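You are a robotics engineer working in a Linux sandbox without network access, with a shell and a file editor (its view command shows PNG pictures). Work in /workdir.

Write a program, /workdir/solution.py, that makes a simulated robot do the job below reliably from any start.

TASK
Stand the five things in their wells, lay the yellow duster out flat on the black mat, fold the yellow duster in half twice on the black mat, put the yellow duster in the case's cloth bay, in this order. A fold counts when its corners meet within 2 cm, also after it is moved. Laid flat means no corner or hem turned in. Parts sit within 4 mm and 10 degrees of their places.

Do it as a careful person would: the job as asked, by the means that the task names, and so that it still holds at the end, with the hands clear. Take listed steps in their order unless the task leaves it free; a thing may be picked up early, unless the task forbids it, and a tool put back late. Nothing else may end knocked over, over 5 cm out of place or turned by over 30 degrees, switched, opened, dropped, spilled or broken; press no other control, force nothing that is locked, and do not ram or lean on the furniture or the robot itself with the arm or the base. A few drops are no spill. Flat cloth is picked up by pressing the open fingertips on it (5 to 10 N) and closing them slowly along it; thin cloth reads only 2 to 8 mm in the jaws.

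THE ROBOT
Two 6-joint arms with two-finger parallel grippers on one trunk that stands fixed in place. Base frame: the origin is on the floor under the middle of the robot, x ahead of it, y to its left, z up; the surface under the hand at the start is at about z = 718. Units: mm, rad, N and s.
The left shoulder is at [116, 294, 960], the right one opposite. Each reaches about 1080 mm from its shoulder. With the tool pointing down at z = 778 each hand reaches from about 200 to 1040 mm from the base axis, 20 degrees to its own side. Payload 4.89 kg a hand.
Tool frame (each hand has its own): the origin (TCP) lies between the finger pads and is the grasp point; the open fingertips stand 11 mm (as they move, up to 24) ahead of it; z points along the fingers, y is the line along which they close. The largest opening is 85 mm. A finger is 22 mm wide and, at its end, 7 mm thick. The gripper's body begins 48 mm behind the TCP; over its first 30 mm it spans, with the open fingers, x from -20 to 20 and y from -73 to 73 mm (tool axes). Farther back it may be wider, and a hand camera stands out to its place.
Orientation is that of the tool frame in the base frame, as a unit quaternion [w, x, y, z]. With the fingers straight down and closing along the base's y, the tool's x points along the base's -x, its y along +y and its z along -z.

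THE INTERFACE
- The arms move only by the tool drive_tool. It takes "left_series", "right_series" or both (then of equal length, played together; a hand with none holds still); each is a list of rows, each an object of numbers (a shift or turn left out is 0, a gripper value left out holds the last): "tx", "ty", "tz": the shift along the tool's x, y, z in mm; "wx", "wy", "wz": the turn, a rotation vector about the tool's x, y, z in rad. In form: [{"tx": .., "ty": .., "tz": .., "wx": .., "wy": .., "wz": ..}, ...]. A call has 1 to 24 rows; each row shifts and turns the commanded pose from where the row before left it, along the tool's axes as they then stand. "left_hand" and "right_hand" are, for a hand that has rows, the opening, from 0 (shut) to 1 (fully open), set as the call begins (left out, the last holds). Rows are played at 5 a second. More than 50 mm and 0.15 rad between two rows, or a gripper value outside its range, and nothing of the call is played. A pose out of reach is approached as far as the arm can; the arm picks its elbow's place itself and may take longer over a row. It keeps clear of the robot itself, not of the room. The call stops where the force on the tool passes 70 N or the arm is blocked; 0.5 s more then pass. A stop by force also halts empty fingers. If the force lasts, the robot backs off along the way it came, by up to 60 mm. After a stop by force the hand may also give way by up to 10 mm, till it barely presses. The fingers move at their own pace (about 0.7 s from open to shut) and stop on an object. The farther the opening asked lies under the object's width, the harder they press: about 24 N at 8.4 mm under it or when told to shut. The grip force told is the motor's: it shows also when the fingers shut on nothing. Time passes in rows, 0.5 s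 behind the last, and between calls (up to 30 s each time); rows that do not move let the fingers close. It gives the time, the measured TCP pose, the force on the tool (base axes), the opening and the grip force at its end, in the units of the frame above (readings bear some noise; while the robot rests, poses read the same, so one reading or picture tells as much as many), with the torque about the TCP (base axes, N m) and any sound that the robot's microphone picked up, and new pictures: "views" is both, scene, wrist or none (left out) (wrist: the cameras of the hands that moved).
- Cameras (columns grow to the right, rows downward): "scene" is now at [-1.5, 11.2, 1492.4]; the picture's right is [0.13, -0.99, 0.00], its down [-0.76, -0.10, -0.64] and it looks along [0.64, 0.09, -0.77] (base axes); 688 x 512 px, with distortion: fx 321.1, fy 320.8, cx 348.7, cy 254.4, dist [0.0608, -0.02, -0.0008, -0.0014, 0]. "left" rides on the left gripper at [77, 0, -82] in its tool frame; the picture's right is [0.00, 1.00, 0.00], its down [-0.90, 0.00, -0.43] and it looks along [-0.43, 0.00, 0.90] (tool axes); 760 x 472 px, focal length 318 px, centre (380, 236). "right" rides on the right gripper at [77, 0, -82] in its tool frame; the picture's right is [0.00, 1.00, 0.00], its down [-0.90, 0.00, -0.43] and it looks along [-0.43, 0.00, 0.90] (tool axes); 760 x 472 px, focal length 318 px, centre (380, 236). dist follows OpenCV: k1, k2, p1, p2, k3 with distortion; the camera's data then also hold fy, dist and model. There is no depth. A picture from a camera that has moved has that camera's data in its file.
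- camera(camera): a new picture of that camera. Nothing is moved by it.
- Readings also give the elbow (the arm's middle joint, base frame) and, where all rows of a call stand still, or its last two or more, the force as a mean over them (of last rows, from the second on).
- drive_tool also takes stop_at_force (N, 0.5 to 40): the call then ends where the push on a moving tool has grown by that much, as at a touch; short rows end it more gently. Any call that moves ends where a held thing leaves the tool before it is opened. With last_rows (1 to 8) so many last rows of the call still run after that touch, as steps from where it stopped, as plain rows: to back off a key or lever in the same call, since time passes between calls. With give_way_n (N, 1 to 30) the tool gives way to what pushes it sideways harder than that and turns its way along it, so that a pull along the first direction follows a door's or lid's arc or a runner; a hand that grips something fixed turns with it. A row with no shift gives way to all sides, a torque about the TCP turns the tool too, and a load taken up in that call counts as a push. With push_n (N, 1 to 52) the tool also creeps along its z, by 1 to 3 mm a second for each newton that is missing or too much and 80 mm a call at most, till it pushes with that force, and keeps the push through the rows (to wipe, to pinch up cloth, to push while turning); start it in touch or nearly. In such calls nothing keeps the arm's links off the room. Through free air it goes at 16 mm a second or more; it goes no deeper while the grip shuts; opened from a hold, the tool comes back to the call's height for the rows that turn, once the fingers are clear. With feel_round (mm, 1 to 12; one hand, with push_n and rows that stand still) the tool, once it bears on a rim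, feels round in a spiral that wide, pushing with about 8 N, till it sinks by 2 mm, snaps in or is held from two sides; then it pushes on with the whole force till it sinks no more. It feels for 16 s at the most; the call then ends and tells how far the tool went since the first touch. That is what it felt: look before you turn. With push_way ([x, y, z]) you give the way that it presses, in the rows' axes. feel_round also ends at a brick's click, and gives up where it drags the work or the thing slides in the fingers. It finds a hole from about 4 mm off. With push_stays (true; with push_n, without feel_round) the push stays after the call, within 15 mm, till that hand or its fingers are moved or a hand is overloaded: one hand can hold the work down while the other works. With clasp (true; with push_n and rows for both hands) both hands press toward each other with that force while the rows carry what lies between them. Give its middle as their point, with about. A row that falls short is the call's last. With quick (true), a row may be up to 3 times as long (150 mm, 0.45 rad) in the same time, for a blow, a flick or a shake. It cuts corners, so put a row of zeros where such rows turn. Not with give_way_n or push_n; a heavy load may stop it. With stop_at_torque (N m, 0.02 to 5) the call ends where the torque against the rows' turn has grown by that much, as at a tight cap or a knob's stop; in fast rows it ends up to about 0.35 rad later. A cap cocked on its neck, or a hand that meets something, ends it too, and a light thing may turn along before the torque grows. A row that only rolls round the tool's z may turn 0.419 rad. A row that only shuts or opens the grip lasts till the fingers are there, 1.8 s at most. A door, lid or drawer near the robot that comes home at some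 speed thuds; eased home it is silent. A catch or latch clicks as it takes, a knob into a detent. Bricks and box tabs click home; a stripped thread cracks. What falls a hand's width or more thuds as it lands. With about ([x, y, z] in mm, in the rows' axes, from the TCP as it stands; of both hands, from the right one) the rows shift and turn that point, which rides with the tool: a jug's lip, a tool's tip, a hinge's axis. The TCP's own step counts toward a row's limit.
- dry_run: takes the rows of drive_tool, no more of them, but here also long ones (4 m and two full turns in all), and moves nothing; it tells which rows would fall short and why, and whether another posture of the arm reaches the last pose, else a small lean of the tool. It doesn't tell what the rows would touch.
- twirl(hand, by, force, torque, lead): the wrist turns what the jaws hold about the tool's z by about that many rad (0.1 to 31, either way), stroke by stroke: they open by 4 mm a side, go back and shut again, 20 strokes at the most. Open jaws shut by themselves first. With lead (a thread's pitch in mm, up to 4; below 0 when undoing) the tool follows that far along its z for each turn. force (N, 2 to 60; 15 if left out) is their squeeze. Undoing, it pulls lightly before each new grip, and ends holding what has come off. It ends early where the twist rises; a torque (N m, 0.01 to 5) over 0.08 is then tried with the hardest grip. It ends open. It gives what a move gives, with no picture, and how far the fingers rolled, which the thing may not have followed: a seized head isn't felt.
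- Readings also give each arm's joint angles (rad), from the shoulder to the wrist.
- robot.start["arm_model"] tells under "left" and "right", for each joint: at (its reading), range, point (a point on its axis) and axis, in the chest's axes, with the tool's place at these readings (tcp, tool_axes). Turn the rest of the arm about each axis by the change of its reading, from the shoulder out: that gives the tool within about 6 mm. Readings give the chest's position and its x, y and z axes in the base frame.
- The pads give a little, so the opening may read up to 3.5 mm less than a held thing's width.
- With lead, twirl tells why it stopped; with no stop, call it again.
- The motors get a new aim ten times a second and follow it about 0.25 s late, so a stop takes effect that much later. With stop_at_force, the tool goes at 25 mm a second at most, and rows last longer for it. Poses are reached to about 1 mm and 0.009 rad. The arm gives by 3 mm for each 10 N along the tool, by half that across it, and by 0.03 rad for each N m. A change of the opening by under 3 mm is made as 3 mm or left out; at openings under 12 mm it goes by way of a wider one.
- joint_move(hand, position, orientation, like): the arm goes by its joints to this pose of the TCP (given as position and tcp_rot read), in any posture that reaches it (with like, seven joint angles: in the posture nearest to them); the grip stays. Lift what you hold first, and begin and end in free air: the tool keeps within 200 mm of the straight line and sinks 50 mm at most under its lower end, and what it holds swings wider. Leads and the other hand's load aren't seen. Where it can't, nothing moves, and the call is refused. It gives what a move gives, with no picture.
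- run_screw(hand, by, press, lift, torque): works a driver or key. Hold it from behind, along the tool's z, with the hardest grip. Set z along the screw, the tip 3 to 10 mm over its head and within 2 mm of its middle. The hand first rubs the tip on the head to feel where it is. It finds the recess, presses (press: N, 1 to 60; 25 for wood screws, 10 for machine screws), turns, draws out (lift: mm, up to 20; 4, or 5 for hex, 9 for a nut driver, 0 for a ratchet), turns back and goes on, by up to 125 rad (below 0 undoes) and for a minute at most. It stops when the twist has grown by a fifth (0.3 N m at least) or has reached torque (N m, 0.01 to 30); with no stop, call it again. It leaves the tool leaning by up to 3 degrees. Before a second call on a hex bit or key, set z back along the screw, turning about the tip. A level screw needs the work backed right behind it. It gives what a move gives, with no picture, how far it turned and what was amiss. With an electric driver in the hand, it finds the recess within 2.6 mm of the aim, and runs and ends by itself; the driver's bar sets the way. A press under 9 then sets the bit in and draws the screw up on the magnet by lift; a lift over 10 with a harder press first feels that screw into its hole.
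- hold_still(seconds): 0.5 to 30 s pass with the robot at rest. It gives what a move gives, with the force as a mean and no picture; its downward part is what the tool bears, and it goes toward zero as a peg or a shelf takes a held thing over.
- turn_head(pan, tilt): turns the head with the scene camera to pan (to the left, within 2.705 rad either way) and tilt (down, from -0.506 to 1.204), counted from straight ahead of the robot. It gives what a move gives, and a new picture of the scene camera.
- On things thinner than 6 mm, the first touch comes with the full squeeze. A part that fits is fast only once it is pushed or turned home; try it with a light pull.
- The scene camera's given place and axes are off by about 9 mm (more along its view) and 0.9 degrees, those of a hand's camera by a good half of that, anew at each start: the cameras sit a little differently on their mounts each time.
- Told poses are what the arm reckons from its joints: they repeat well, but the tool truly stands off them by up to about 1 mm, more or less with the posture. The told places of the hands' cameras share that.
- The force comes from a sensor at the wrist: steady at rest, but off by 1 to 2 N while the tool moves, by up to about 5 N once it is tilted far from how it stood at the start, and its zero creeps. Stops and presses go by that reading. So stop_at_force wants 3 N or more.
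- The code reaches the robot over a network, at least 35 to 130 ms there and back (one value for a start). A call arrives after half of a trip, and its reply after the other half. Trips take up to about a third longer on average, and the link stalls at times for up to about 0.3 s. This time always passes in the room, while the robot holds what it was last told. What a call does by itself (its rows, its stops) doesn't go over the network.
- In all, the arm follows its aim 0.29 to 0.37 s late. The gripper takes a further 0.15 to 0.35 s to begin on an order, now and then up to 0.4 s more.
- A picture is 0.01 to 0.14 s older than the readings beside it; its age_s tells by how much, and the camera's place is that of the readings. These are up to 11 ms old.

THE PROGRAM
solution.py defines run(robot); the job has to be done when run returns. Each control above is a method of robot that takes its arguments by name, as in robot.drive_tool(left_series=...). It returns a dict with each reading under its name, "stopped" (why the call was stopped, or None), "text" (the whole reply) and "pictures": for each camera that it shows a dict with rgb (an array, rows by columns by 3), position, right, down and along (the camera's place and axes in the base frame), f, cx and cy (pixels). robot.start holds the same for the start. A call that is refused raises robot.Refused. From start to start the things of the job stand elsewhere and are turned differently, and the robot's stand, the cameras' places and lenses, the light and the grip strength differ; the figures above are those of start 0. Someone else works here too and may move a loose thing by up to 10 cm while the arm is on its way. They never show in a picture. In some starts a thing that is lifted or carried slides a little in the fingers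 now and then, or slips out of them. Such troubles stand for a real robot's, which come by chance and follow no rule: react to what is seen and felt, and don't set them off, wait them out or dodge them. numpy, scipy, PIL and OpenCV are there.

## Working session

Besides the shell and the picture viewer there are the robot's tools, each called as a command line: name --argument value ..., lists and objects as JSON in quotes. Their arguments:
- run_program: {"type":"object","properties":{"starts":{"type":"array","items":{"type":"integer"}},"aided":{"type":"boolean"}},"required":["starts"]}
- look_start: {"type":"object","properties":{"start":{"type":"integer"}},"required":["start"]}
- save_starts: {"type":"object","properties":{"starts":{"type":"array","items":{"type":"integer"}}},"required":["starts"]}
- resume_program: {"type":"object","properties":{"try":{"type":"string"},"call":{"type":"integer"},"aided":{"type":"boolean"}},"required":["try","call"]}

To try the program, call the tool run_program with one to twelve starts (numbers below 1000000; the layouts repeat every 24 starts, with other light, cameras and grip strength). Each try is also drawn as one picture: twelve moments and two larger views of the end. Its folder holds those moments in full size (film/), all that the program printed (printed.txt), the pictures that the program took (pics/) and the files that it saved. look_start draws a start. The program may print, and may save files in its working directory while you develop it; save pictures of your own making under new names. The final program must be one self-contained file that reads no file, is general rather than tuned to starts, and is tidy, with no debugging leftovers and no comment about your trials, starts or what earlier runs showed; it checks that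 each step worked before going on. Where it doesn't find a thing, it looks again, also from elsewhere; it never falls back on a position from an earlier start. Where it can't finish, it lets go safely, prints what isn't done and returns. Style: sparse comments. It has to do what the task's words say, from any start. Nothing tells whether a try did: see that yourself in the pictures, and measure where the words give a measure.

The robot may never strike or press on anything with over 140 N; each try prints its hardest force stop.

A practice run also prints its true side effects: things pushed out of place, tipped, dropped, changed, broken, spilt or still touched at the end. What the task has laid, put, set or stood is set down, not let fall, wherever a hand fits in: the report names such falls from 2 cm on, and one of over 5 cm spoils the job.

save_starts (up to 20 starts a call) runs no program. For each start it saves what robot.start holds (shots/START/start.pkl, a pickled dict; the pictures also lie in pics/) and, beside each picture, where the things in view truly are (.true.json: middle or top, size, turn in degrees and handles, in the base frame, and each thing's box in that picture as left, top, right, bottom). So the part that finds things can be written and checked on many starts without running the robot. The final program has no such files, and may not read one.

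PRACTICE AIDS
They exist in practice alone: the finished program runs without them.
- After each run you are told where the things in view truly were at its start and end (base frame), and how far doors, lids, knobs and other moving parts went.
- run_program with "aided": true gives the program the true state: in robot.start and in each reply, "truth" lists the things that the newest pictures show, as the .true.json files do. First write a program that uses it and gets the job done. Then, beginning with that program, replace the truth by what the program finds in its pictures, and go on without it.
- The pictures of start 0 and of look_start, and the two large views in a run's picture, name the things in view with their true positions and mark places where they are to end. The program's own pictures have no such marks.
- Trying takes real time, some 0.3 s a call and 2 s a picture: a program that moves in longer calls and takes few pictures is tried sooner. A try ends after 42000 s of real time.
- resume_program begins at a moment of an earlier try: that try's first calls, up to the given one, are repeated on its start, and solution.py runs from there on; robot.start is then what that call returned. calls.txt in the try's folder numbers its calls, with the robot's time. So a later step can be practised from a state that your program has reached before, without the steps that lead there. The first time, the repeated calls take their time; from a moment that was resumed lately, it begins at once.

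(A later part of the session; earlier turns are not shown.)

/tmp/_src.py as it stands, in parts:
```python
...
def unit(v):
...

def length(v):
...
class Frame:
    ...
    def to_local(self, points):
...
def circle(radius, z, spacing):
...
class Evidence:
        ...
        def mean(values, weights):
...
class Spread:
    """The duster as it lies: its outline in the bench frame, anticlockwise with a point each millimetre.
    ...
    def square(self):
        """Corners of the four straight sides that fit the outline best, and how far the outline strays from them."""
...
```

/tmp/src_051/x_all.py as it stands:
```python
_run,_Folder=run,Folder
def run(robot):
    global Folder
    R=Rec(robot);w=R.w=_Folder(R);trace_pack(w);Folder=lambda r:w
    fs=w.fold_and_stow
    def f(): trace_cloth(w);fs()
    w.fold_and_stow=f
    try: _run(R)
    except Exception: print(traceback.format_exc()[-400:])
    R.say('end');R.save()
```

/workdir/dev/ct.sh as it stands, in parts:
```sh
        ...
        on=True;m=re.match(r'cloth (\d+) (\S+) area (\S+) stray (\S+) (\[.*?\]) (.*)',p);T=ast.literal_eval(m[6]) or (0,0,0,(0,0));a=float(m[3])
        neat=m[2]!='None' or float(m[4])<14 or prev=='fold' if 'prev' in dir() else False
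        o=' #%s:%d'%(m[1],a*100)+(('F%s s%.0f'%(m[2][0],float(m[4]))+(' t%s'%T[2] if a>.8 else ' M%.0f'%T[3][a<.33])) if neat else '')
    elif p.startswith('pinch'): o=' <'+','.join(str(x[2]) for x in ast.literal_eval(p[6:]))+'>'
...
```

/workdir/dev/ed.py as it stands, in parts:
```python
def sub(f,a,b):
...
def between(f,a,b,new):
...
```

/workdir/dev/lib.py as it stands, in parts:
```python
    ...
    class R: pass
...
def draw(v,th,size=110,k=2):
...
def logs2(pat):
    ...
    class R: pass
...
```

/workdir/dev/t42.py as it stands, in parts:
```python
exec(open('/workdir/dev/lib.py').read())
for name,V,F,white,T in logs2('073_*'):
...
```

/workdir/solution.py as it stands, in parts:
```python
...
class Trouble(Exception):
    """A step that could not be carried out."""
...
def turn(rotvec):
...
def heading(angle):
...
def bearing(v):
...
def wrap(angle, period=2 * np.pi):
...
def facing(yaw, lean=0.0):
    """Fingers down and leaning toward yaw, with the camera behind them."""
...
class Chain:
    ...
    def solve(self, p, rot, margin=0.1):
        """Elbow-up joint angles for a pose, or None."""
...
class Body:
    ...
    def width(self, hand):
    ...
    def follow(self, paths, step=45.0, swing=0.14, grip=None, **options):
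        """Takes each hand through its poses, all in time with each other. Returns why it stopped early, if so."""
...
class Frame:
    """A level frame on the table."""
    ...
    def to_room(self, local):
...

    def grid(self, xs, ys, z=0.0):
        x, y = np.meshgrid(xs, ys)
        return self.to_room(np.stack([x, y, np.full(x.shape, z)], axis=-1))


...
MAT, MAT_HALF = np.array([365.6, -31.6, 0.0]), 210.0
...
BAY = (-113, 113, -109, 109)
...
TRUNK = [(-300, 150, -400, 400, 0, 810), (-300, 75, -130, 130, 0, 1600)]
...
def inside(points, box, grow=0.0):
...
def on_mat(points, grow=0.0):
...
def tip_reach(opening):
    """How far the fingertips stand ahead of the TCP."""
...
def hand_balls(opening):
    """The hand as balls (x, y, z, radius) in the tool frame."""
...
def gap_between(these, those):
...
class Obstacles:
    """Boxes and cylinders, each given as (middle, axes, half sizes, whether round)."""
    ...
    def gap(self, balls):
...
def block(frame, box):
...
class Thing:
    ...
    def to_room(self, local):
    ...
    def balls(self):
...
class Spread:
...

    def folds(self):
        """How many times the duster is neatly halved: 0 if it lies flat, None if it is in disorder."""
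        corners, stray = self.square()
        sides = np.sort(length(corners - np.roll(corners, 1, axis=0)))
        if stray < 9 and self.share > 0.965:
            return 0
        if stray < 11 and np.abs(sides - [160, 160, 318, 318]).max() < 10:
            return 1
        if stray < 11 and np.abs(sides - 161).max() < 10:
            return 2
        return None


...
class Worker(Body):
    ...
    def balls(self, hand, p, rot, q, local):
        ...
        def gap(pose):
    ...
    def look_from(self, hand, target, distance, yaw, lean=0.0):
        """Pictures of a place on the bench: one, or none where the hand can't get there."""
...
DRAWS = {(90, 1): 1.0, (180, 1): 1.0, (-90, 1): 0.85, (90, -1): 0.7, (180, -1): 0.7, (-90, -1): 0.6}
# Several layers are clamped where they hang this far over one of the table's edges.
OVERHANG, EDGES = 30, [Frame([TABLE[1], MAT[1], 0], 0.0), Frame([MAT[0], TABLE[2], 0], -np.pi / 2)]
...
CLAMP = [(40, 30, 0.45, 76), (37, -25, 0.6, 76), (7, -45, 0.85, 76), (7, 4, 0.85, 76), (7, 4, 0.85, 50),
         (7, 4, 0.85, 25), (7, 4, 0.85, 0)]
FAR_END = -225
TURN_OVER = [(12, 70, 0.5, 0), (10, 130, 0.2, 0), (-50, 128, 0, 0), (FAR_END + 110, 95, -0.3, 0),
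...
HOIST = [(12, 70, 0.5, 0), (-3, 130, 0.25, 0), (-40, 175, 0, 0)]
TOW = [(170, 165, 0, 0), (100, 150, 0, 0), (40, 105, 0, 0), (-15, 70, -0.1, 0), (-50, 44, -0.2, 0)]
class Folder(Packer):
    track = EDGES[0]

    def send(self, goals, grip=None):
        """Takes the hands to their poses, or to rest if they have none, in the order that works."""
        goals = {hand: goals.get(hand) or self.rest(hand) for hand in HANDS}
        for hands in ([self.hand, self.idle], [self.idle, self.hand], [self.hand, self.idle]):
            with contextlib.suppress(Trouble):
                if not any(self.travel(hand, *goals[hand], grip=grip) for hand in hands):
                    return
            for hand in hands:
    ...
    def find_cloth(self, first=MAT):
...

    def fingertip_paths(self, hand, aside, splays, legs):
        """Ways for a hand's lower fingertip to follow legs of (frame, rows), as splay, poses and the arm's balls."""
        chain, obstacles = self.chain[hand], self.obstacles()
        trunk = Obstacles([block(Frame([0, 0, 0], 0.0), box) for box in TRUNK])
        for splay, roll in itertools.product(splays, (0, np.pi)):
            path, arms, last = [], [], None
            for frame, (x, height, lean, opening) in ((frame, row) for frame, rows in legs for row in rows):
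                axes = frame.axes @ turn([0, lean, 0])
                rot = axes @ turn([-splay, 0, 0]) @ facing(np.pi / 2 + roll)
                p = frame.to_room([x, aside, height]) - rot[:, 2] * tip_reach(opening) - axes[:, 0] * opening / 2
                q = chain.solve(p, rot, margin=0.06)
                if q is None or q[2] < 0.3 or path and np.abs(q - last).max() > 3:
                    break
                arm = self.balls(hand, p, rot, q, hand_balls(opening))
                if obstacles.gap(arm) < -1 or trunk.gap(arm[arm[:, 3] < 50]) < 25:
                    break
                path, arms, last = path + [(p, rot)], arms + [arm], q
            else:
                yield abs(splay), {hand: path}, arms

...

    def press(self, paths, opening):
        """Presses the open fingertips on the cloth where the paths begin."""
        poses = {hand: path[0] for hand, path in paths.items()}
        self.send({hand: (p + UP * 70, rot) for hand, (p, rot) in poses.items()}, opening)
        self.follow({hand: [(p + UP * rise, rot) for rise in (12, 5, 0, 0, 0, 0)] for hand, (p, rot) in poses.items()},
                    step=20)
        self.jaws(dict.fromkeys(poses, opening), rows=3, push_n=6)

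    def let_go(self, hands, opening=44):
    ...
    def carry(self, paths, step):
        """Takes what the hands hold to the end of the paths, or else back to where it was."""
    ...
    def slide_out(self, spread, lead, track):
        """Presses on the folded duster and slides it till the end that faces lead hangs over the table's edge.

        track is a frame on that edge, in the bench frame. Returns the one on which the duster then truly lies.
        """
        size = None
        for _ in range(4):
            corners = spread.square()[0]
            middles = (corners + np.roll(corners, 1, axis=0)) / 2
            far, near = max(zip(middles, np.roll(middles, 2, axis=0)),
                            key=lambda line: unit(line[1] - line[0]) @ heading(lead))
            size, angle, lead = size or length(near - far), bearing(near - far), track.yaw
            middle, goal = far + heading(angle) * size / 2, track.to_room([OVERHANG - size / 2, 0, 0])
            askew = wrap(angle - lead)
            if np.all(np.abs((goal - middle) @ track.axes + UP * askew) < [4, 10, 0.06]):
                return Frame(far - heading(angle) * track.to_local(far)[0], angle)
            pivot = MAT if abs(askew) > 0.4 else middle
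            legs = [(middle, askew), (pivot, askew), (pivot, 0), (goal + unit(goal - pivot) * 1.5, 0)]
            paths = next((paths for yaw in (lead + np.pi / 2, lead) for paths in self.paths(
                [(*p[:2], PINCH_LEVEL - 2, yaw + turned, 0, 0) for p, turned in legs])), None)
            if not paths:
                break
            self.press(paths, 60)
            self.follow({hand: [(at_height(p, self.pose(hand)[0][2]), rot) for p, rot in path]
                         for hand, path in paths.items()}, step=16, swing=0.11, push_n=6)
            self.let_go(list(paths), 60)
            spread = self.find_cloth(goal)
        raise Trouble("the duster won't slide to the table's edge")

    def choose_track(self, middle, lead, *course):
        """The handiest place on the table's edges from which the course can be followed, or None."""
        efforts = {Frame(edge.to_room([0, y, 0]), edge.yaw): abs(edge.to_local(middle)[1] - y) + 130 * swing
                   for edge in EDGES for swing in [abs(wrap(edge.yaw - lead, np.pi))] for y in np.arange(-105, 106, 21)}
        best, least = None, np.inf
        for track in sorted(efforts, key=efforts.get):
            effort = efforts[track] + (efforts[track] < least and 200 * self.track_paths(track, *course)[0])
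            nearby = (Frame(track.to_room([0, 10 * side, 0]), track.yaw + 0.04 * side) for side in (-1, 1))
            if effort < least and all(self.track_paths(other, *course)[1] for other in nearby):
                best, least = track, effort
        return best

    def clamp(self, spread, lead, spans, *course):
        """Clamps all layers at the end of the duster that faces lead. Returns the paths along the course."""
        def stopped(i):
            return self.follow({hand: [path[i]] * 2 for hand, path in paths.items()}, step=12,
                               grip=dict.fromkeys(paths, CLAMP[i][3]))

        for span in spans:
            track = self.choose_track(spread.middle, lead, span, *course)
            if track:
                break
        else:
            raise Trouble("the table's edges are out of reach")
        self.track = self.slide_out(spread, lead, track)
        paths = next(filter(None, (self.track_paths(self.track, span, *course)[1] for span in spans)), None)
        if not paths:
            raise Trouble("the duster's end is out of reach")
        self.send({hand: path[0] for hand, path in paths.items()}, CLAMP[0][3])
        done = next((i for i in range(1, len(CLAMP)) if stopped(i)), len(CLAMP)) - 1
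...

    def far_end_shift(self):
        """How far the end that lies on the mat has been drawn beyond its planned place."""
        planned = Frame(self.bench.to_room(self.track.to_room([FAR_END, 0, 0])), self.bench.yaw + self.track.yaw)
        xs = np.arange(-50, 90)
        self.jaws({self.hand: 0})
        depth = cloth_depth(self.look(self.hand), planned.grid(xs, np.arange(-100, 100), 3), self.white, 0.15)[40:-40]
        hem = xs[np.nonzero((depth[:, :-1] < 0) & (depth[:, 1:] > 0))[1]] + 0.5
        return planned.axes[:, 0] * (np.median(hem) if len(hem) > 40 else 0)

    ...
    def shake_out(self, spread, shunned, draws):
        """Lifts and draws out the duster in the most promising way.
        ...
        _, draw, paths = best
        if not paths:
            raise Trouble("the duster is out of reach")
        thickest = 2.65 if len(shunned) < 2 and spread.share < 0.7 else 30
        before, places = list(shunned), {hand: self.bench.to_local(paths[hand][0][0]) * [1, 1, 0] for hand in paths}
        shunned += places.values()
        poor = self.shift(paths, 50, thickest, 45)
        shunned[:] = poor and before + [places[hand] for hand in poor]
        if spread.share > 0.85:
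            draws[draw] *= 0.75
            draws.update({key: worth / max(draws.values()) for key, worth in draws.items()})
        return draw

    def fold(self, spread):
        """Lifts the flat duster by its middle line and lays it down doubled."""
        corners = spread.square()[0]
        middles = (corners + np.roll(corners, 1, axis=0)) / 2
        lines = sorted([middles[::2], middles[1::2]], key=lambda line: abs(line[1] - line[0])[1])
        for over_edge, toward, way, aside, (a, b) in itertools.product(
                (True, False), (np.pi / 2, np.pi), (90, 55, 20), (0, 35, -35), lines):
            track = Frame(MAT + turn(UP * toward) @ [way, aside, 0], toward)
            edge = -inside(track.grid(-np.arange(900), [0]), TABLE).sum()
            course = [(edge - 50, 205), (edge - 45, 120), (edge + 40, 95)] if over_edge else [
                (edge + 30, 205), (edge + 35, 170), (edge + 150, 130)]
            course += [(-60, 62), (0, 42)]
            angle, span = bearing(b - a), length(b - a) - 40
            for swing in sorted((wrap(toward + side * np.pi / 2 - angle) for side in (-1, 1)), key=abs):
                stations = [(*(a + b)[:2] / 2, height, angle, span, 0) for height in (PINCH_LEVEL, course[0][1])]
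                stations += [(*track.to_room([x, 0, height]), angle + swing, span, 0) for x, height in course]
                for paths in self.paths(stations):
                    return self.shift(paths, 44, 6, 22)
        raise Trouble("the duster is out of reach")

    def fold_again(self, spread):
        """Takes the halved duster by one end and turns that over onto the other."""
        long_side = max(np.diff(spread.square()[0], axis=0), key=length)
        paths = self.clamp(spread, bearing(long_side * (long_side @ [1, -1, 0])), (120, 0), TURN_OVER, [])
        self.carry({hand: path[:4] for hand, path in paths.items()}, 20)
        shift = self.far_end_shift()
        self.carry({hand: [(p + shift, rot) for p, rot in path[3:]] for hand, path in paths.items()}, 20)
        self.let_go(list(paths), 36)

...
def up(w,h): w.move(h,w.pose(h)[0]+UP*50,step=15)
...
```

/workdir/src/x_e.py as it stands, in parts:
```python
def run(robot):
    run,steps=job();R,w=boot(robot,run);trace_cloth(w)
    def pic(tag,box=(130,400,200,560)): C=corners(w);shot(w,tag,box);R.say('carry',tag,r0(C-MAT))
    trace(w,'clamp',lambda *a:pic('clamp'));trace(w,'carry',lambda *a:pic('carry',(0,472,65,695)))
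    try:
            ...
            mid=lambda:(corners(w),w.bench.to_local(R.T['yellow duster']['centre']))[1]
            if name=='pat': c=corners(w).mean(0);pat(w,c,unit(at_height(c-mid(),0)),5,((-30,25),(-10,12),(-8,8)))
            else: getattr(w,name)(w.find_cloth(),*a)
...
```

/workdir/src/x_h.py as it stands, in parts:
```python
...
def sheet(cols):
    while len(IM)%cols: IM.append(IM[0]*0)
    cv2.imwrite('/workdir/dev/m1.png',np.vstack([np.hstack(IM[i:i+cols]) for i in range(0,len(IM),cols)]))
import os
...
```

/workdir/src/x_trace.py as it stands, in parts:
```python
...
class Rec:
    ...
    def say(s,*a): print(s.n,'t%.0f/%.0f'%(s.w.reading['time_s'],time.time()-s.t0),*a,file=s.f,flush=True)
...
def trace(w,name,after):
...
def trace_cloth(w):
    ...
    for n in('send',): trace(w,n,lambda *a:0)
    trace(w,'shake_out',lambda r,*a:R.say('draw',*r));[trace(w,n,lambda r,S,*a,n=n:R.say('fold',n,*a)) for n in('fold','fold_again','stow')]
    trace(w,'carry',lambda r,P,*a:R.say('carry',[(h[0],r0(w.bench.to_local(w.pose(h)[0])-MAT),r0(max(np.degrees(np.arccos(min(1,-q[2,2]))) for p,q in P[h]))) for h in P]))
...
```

```bash
cd /workdir && cat > dev/t43.py <<'E'
exec(open('/workdir/dev/lib.py').read())
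out=[]
for pat in sys.argv[2:]:
  for name,V,F,white,T in logs2(pat):
    if T and T['lies_open']>.9:
        try: S=Spread(V(),F,white)
        except Trouble: continue
        out.append((name,S.__dict__,F.to_local(T['own_corners']),T['lies_open'],T['top_z']-F.origin[2]))
pickle.dump(out,open('/tmp/flat%s.pkl'%sys.argv[1],'wb'))
E
(python dev/t43.py 0 '037_*' & python dev/t43.py 1 '051_*' '073_*'; wait); cat > dev/t44.py <<'E'
exec(open('/workdir/dev/lib.py').read())
rows=[]
for name,d,C,op,top in pickle.load(open('/tmp/flat0.pkl','rb'))+pickle.load(open('/tmp/flat1.pkl','rb')):
    S=Spread.__new__(Spread);S.__dict__=d;c,stray=S.square()
    if stray>30: continue
    for k in range(4):
        t=C[length(C-c[k]).argmin()];dist=length(S.ring-c[k]);u=unit(c[k]-c.mean(0))
        rows.append((t[2],length((t-c[k])[:2]),dist.min(),S.raised[dist<dist.min()+12].mean(),S.raised[dist<dist.min()+12].max()))
r=np.array(rows);print(len(r))
im=np.full((400,1000,3),255,np.uint8)
for z,off,cut,rm,rx in r:
    col=(0,0,255) if z>=11 and off>9 else (0,165,255) if z>=11 else (255,0,0) if off>14 else (0,160,0)
    cv2.circle(im,(int(cut*20)+10,390-int(rm*35)),2,col,-1);cv2.circle(im,(int(off*10)+560,390-int(z*10)),2,col,-1)
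for i in range(0,26,5): cv2.putText(im,str(i),(i*20+5,399),0,.35,0);cv2.putText(im,str(i*2),(i*20+555,399),0,.35,0)
for i in range(0,12,2): cv2.putText(im,str(i),(0,393-i*35),0,.35,0)
cv2.imwrite('dev/m1.png',im)
E
python dev/t44.py
```

```text
616
```

View /workdir/dev/m1.png

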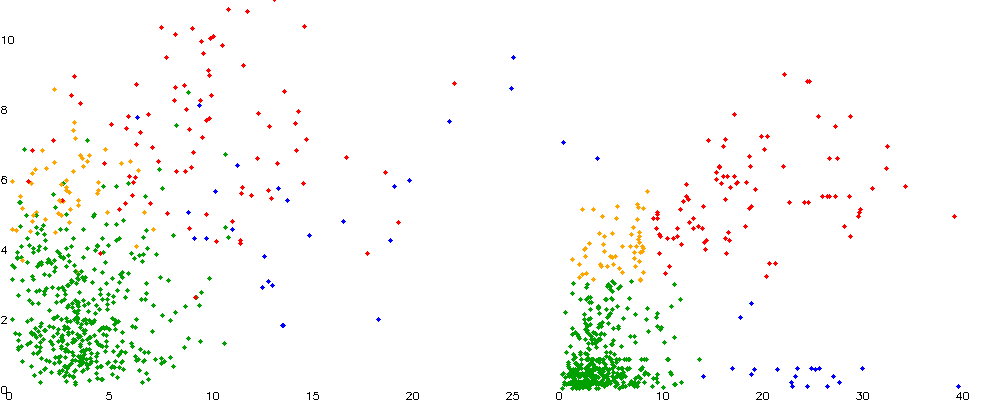

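```bash
cd /workdir && python - <<'E'
exec(open('dev/ed.py').read())
between('h_fold','FAR_END = ','HOIST = ','''FAR_END = -221
TURN_OVER = [(12, 70, 0.5, 0), (12, 130, 0.25, 0), (-48, 128, 0, 0), (FAR_END + 110, 95, -0.3, 0),
             (FAR_END + 52, 55, -0.3, 0), (FAR_END + 30, 26, -0.3, 0)]
''')
sub('h_fold','# Several layers are','''# Way beyond a corner and height of the shut fingertips as they pat it down.
PAT = [(-45, 60), (-45, 13), (-45, 13), (-18, 11), (-8, 3), (-8, 2), (-8, 2), (-8, 2), (-8, 60)]
# Several layers are''')
between('h_fold','    def fingertip_paths(','    def press','''    def edge_path(self, track, rows, in_case=()):
        """The least splay, and the poses, with which the hand clamps the cloth on a track and follows the rows."""
        chain, obstacles, rest = self.chain[self.hand], self.obstacles(), self.rest(self.idle)
        idle = self.balls(self.idle, *rest, self.chain[self.idle].solve(*rest), hand_balls(85))
        trunk = Obstacles([block(Frame([0, 0, 0], 0.0), box) for box in TRUNK])
        for splay, edge, roll in itertools.product((0, 0.2, -0.2, 0.4, -0.4, 0.6, -0.6), EDGES, (0, np.pi)):
            legs = [(self.bench.beyond(track), CLAMP + rows), (self.case.beyond(Frame([0, 0, 0], edge.yaw)), in_case)]
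            path, last = [], None
            for frame, (x, height, lean, opening) in ((frame, row) for frame, leg in legs for row in leg):
                axes = frame.axes @ turn([0, lean, 0])
                rot = axes @ turn([splay, 0, 0]) @ facing(np.pi / 2 + roll)
                p = frame.to_room([x, 0, height]) - rot[:, 2] * tip_reach(opening) - axes[:, 0] * opening / 2
                q = chain.solve(p, rot)
                if q is None or q[2] < 0.3 or path and np.abs(q - last).max() > 3:
                    break
                arm = self.balls(self.hand, p, rot, q, hand_balls(opening))
                if obstacles.gap(arm) < -1 or gap_between(arm, idle) < 35 or trunk.gap(arm[arm[:, 3] < 50]) < 25:
                    break
                path, last = path + [(p, rot)], q
            else:
                return abs(splay), path
        return np.inf, None

''')
between('h_fold','    def choose_track(','    def far_end_shift','''    def choose_track(self, middle, lead, *course):
        """The handiest place on the table's edges from which the hand can follow the course."""
        efforts = {}
        for edge, y in itertools.product(EDGES, np.arange(-105, 106, 21)):
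            track = edge.beyond(Frame([0, y, 0], 0.0))
            splay = sum(self.edge_path(track.beyond(Frame([0, 15 * k, 0], 0.05 * k)), *course)[0] for k in (-1, 0, 1))
            efforts[track] = abs(track.to_local(middle)[1]) + 80 * splay + 130 * abs(wrap(edge.yaw - lead, np.pi))
        if min(efforts.values()) == np.inf:
            raise Trouble("the table's edges are out of reach")
        return min(efforts, key=efforts.get)

    def clamp(self, spread, lead, *course):
        """Clamps all layers at the end of the duster that faces lead. Returns the hand's path along the course."""
        def stopped(i):
            return self.follow({self.hand: [path[i]] * 2}, step=12, grip={self.hand: CLAMP[i][3]})

        self.track = self.slide_out(spread, lead, self.choose_track(spread.middle, lead, *course))
        path = self.edge_path(self.track, *course)[1]
        if not path:
            raise Trouble("the duster's end is out of reach")
        self.send({self.hand: path[0]}, CLAMP[0][3])
        done = next((i for i in range(1, len(CLAMP)) if stopped(i)), len(CLAMP)) - 1
        if CLAMP[done][3] == 0 and self.width(self.hand) > 0.6:
            return path[done:]
        for i in range(done, -1, -1):
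            stopped(i)
        raise Trouble("the duster's end was missed")

''')
sub('h_fold','Frame(self.bench.to_room(self.track.to_room([FAR_END, 0, 0])), self.bench.yaw + self.track.yaw)','self.bench.beyond(self.track).beyond(Frame([FAR_END, 0, 0], 0.0))')
between('h_fold',"        paths = self.clamp(spread, bearing(",None,'''        path = self.clamp(spread, bearing(long_side * (long_side @ [1, -1, 0])), TURN_OVER)
        self.carry({self.hand: path[:4]}, 20)
        # A deeper hold draws the far end along and also lengthens the held end, so its shift counts twice.
        shift = 2 * self.far_end_shift()
        self.carry({self.hand: [(p + shift, rot) for p, rot in path[3:]]}, 20)
        self.let_go([self.hand])

    def stow(self, spread):
        """Lifts the folded duster by its last fold and draws it into the bay."""
        self.carry({self.hand: self.clamp(spread, self.track.yaw, HOIST, TOW)}, 18)
        self.let_go([self.hand])

    def fold_and_stow(self):
        """Goes on from what each look shows, and begins anew from the flat duster where a step has gone wrong."""
        made, shunned, draws, target = -1, [], dict(DRAWS), MAT
        for _ in range(18):
            spread = self.find_cloth(target)
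            if self.pat(spread):
                spread = self.find_cloth()
            folds, target = spread.folds(), MAT
            if folds == made == 2 and inside(self.case.to_local(self.bench.to_room(spread.ring)), BAY).all():
                return
            made = folds if folds is not None and folds <= made + 1 and on_mat(spread.ring).all() else -1
            try:
                if made < 0:
                    self.shake_out(spread, shunned, draws)
                elif made < 2:
                    draws = dict(DRAWS)
                    (self.fold_again if made else self.fold)(spread)
                else:
                    self.stow(spread)
                    target = self.bench.to_local(self.case.to_room([30, 0, 0]))
            except Trouble as trouble:
                print(f"Looking again: {trouble}.")
        raise Trouble("the duster won't lie flat" if made < 0 else "the duster won't stay folded")
''')
sub('h_fold','''    def fold(self, spread):
''','''    def pat(self, spread):
        """Pushes corners of the open duster that stand up outward and down. Tells whether there were any."""
        curls = spread.curls()
        for corner in curls:
            outward = unit(corner - spread.middle)
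            paths = next(self.paths([(*(corner + outward * way)[:2], tip_reach(0) + height,
                                      bearing(outward) + np.pi / 2, 0, 0) for way, height in PAT]), None)
            if paths:
                with contextlib.suppress(Trouble):
                    self.send({hand: path[0] for hand, path in paths.items()}, 0)
                    self.carry(paths, 8)
        return bool(curls)

    def fold(self, spread):
''')
sub('h_fold','''        middles = (corners + np.roll(corners, 1, axis=0)) / 2
        lines = sorted(''','''        middles = (corners + np.roll(corners, 1, axis=0)) / 2 + 2 * self.gathered
        lines = sorted(''')
sub('h_fold','''    track = EDGES[0]
''','''    """track is where the duster was last clamped; gathered points to the hem that the last pinch has shortened."""
    track, gathered = EDGES[0], np.zeros(3)
''')
sub('h_fold','''        if spread.share > 0.85:
''','''        self.gathered = heading(np.radians(draw[0]))
        if spread.share > 0.85:
''')
sub('h_fold','''        return draw
''','')
sub('b_view','''    def grid(self''','''    def beyond(self, local):
        """A frame that is given in this one."""
        return Frame(self.to_room(local.origin), self.yaw + local.yaw)

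    def grid(self''')
sub('e_cloth','''    def folds(self):''','''    def curls(self):
        """Where those corners of the open duster belong that stand up."""
        corners, stray = self.square()
        if stray > 24 or self.share < 0.93:
            return []
        gaps = length(self.ring - corners[:, None])
        raised = np.array([self.raised[gap < gap.min() + 12].mean() for gap in gaps])
        return list(corners[(raised > 4.2) & (raised + gaps.min(axis=1) / 2 > 7)])

    def folds(self):''')
sub('x_trace',"trace(w,'shake_out',lambda r,*a:R.say('draw',*r));","trace(w,'shake_out',lambda r,*a:R.say('draw',round(np.degrees(bearing(w.gathered))),1));trace(w,'pat',lambda r,S:r and R.say('fold pat%d'%len(S.curls())));")
E
cat >> src/x_trace.py <<'E'
def closeups(w):
    def more(S,*a):
        if S.share<.56 and S.square()[1]<12 and (S.folds() or not on_mat(S.middle)):
            w.robot.k+=.5;[w.look_from(w.hand,S.middle,230 if S.share<.4 else 300,np.pi/2+yaw,0.15) for yaw in(-2,0,2)]
            for r in w.robot.log: r.setdefault('k',w.robot.k)
            w.robot.k=int(w.robot.k)
    trace(w,'see_cloth',more)
E
sed -i 's/def f(): trace_cloth(w);fs()/def f(): trace_cloth(w);closeups(w);fs()/' src/x_all.py
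python - <<'E'
s=open('/workdir/dev/ct.sh').read()
s=s.replace("' t%s'%T[2] if a>.8","' z%s'%max(c[2] for c in T[0]) if a>.8").replace("neat=m[2]!='None' or","neat=m[2]!='None' or a>.93 or")
open('/workdir/dev/ct.sh','w').write(s)
s=open('/workdir/dev/lib.py').read().replace("':%d'%k","':%g'%k");open('/workdir/dev/lib.py','w').write(s)
E
dev/b.sh h e; sed -i "s/if name=='pat':/if name=='xpat':/" src/x_e.py; dev/b.sh h e; echo "073_start3008 [('pat',),('fold',)]" > dev/which;python dev/mock.py 073_start3008 190 2>&1 | tail -4| cut -c1-100;  echo "073_start3006 [('fold_again',)]" > dev/which; sed -i 's/^def run(robot):\n    run,steps//' solution.py; sed -i 's/< \[4, 10, 0.06\]/< [400, 100, 1]/' solution.py; python dev/mock.py 073_start3006 276 2>&1 | tail -4| cut -c1-100; dev/b.sh all
```

```text
fold pat1
pinch [('l',[-140,-28,26],4.4),('r',[132,-27,26],4.4)]
fold fold

  File "/workdir/solution.py", line 149, in pose
    w, x, y, z = self.reading[hand + "_tcp_rot"]
                              ~~~~~^~~~~~~~~~~~
TypeError: can only concatenate tuple (not "str") to tuple
```

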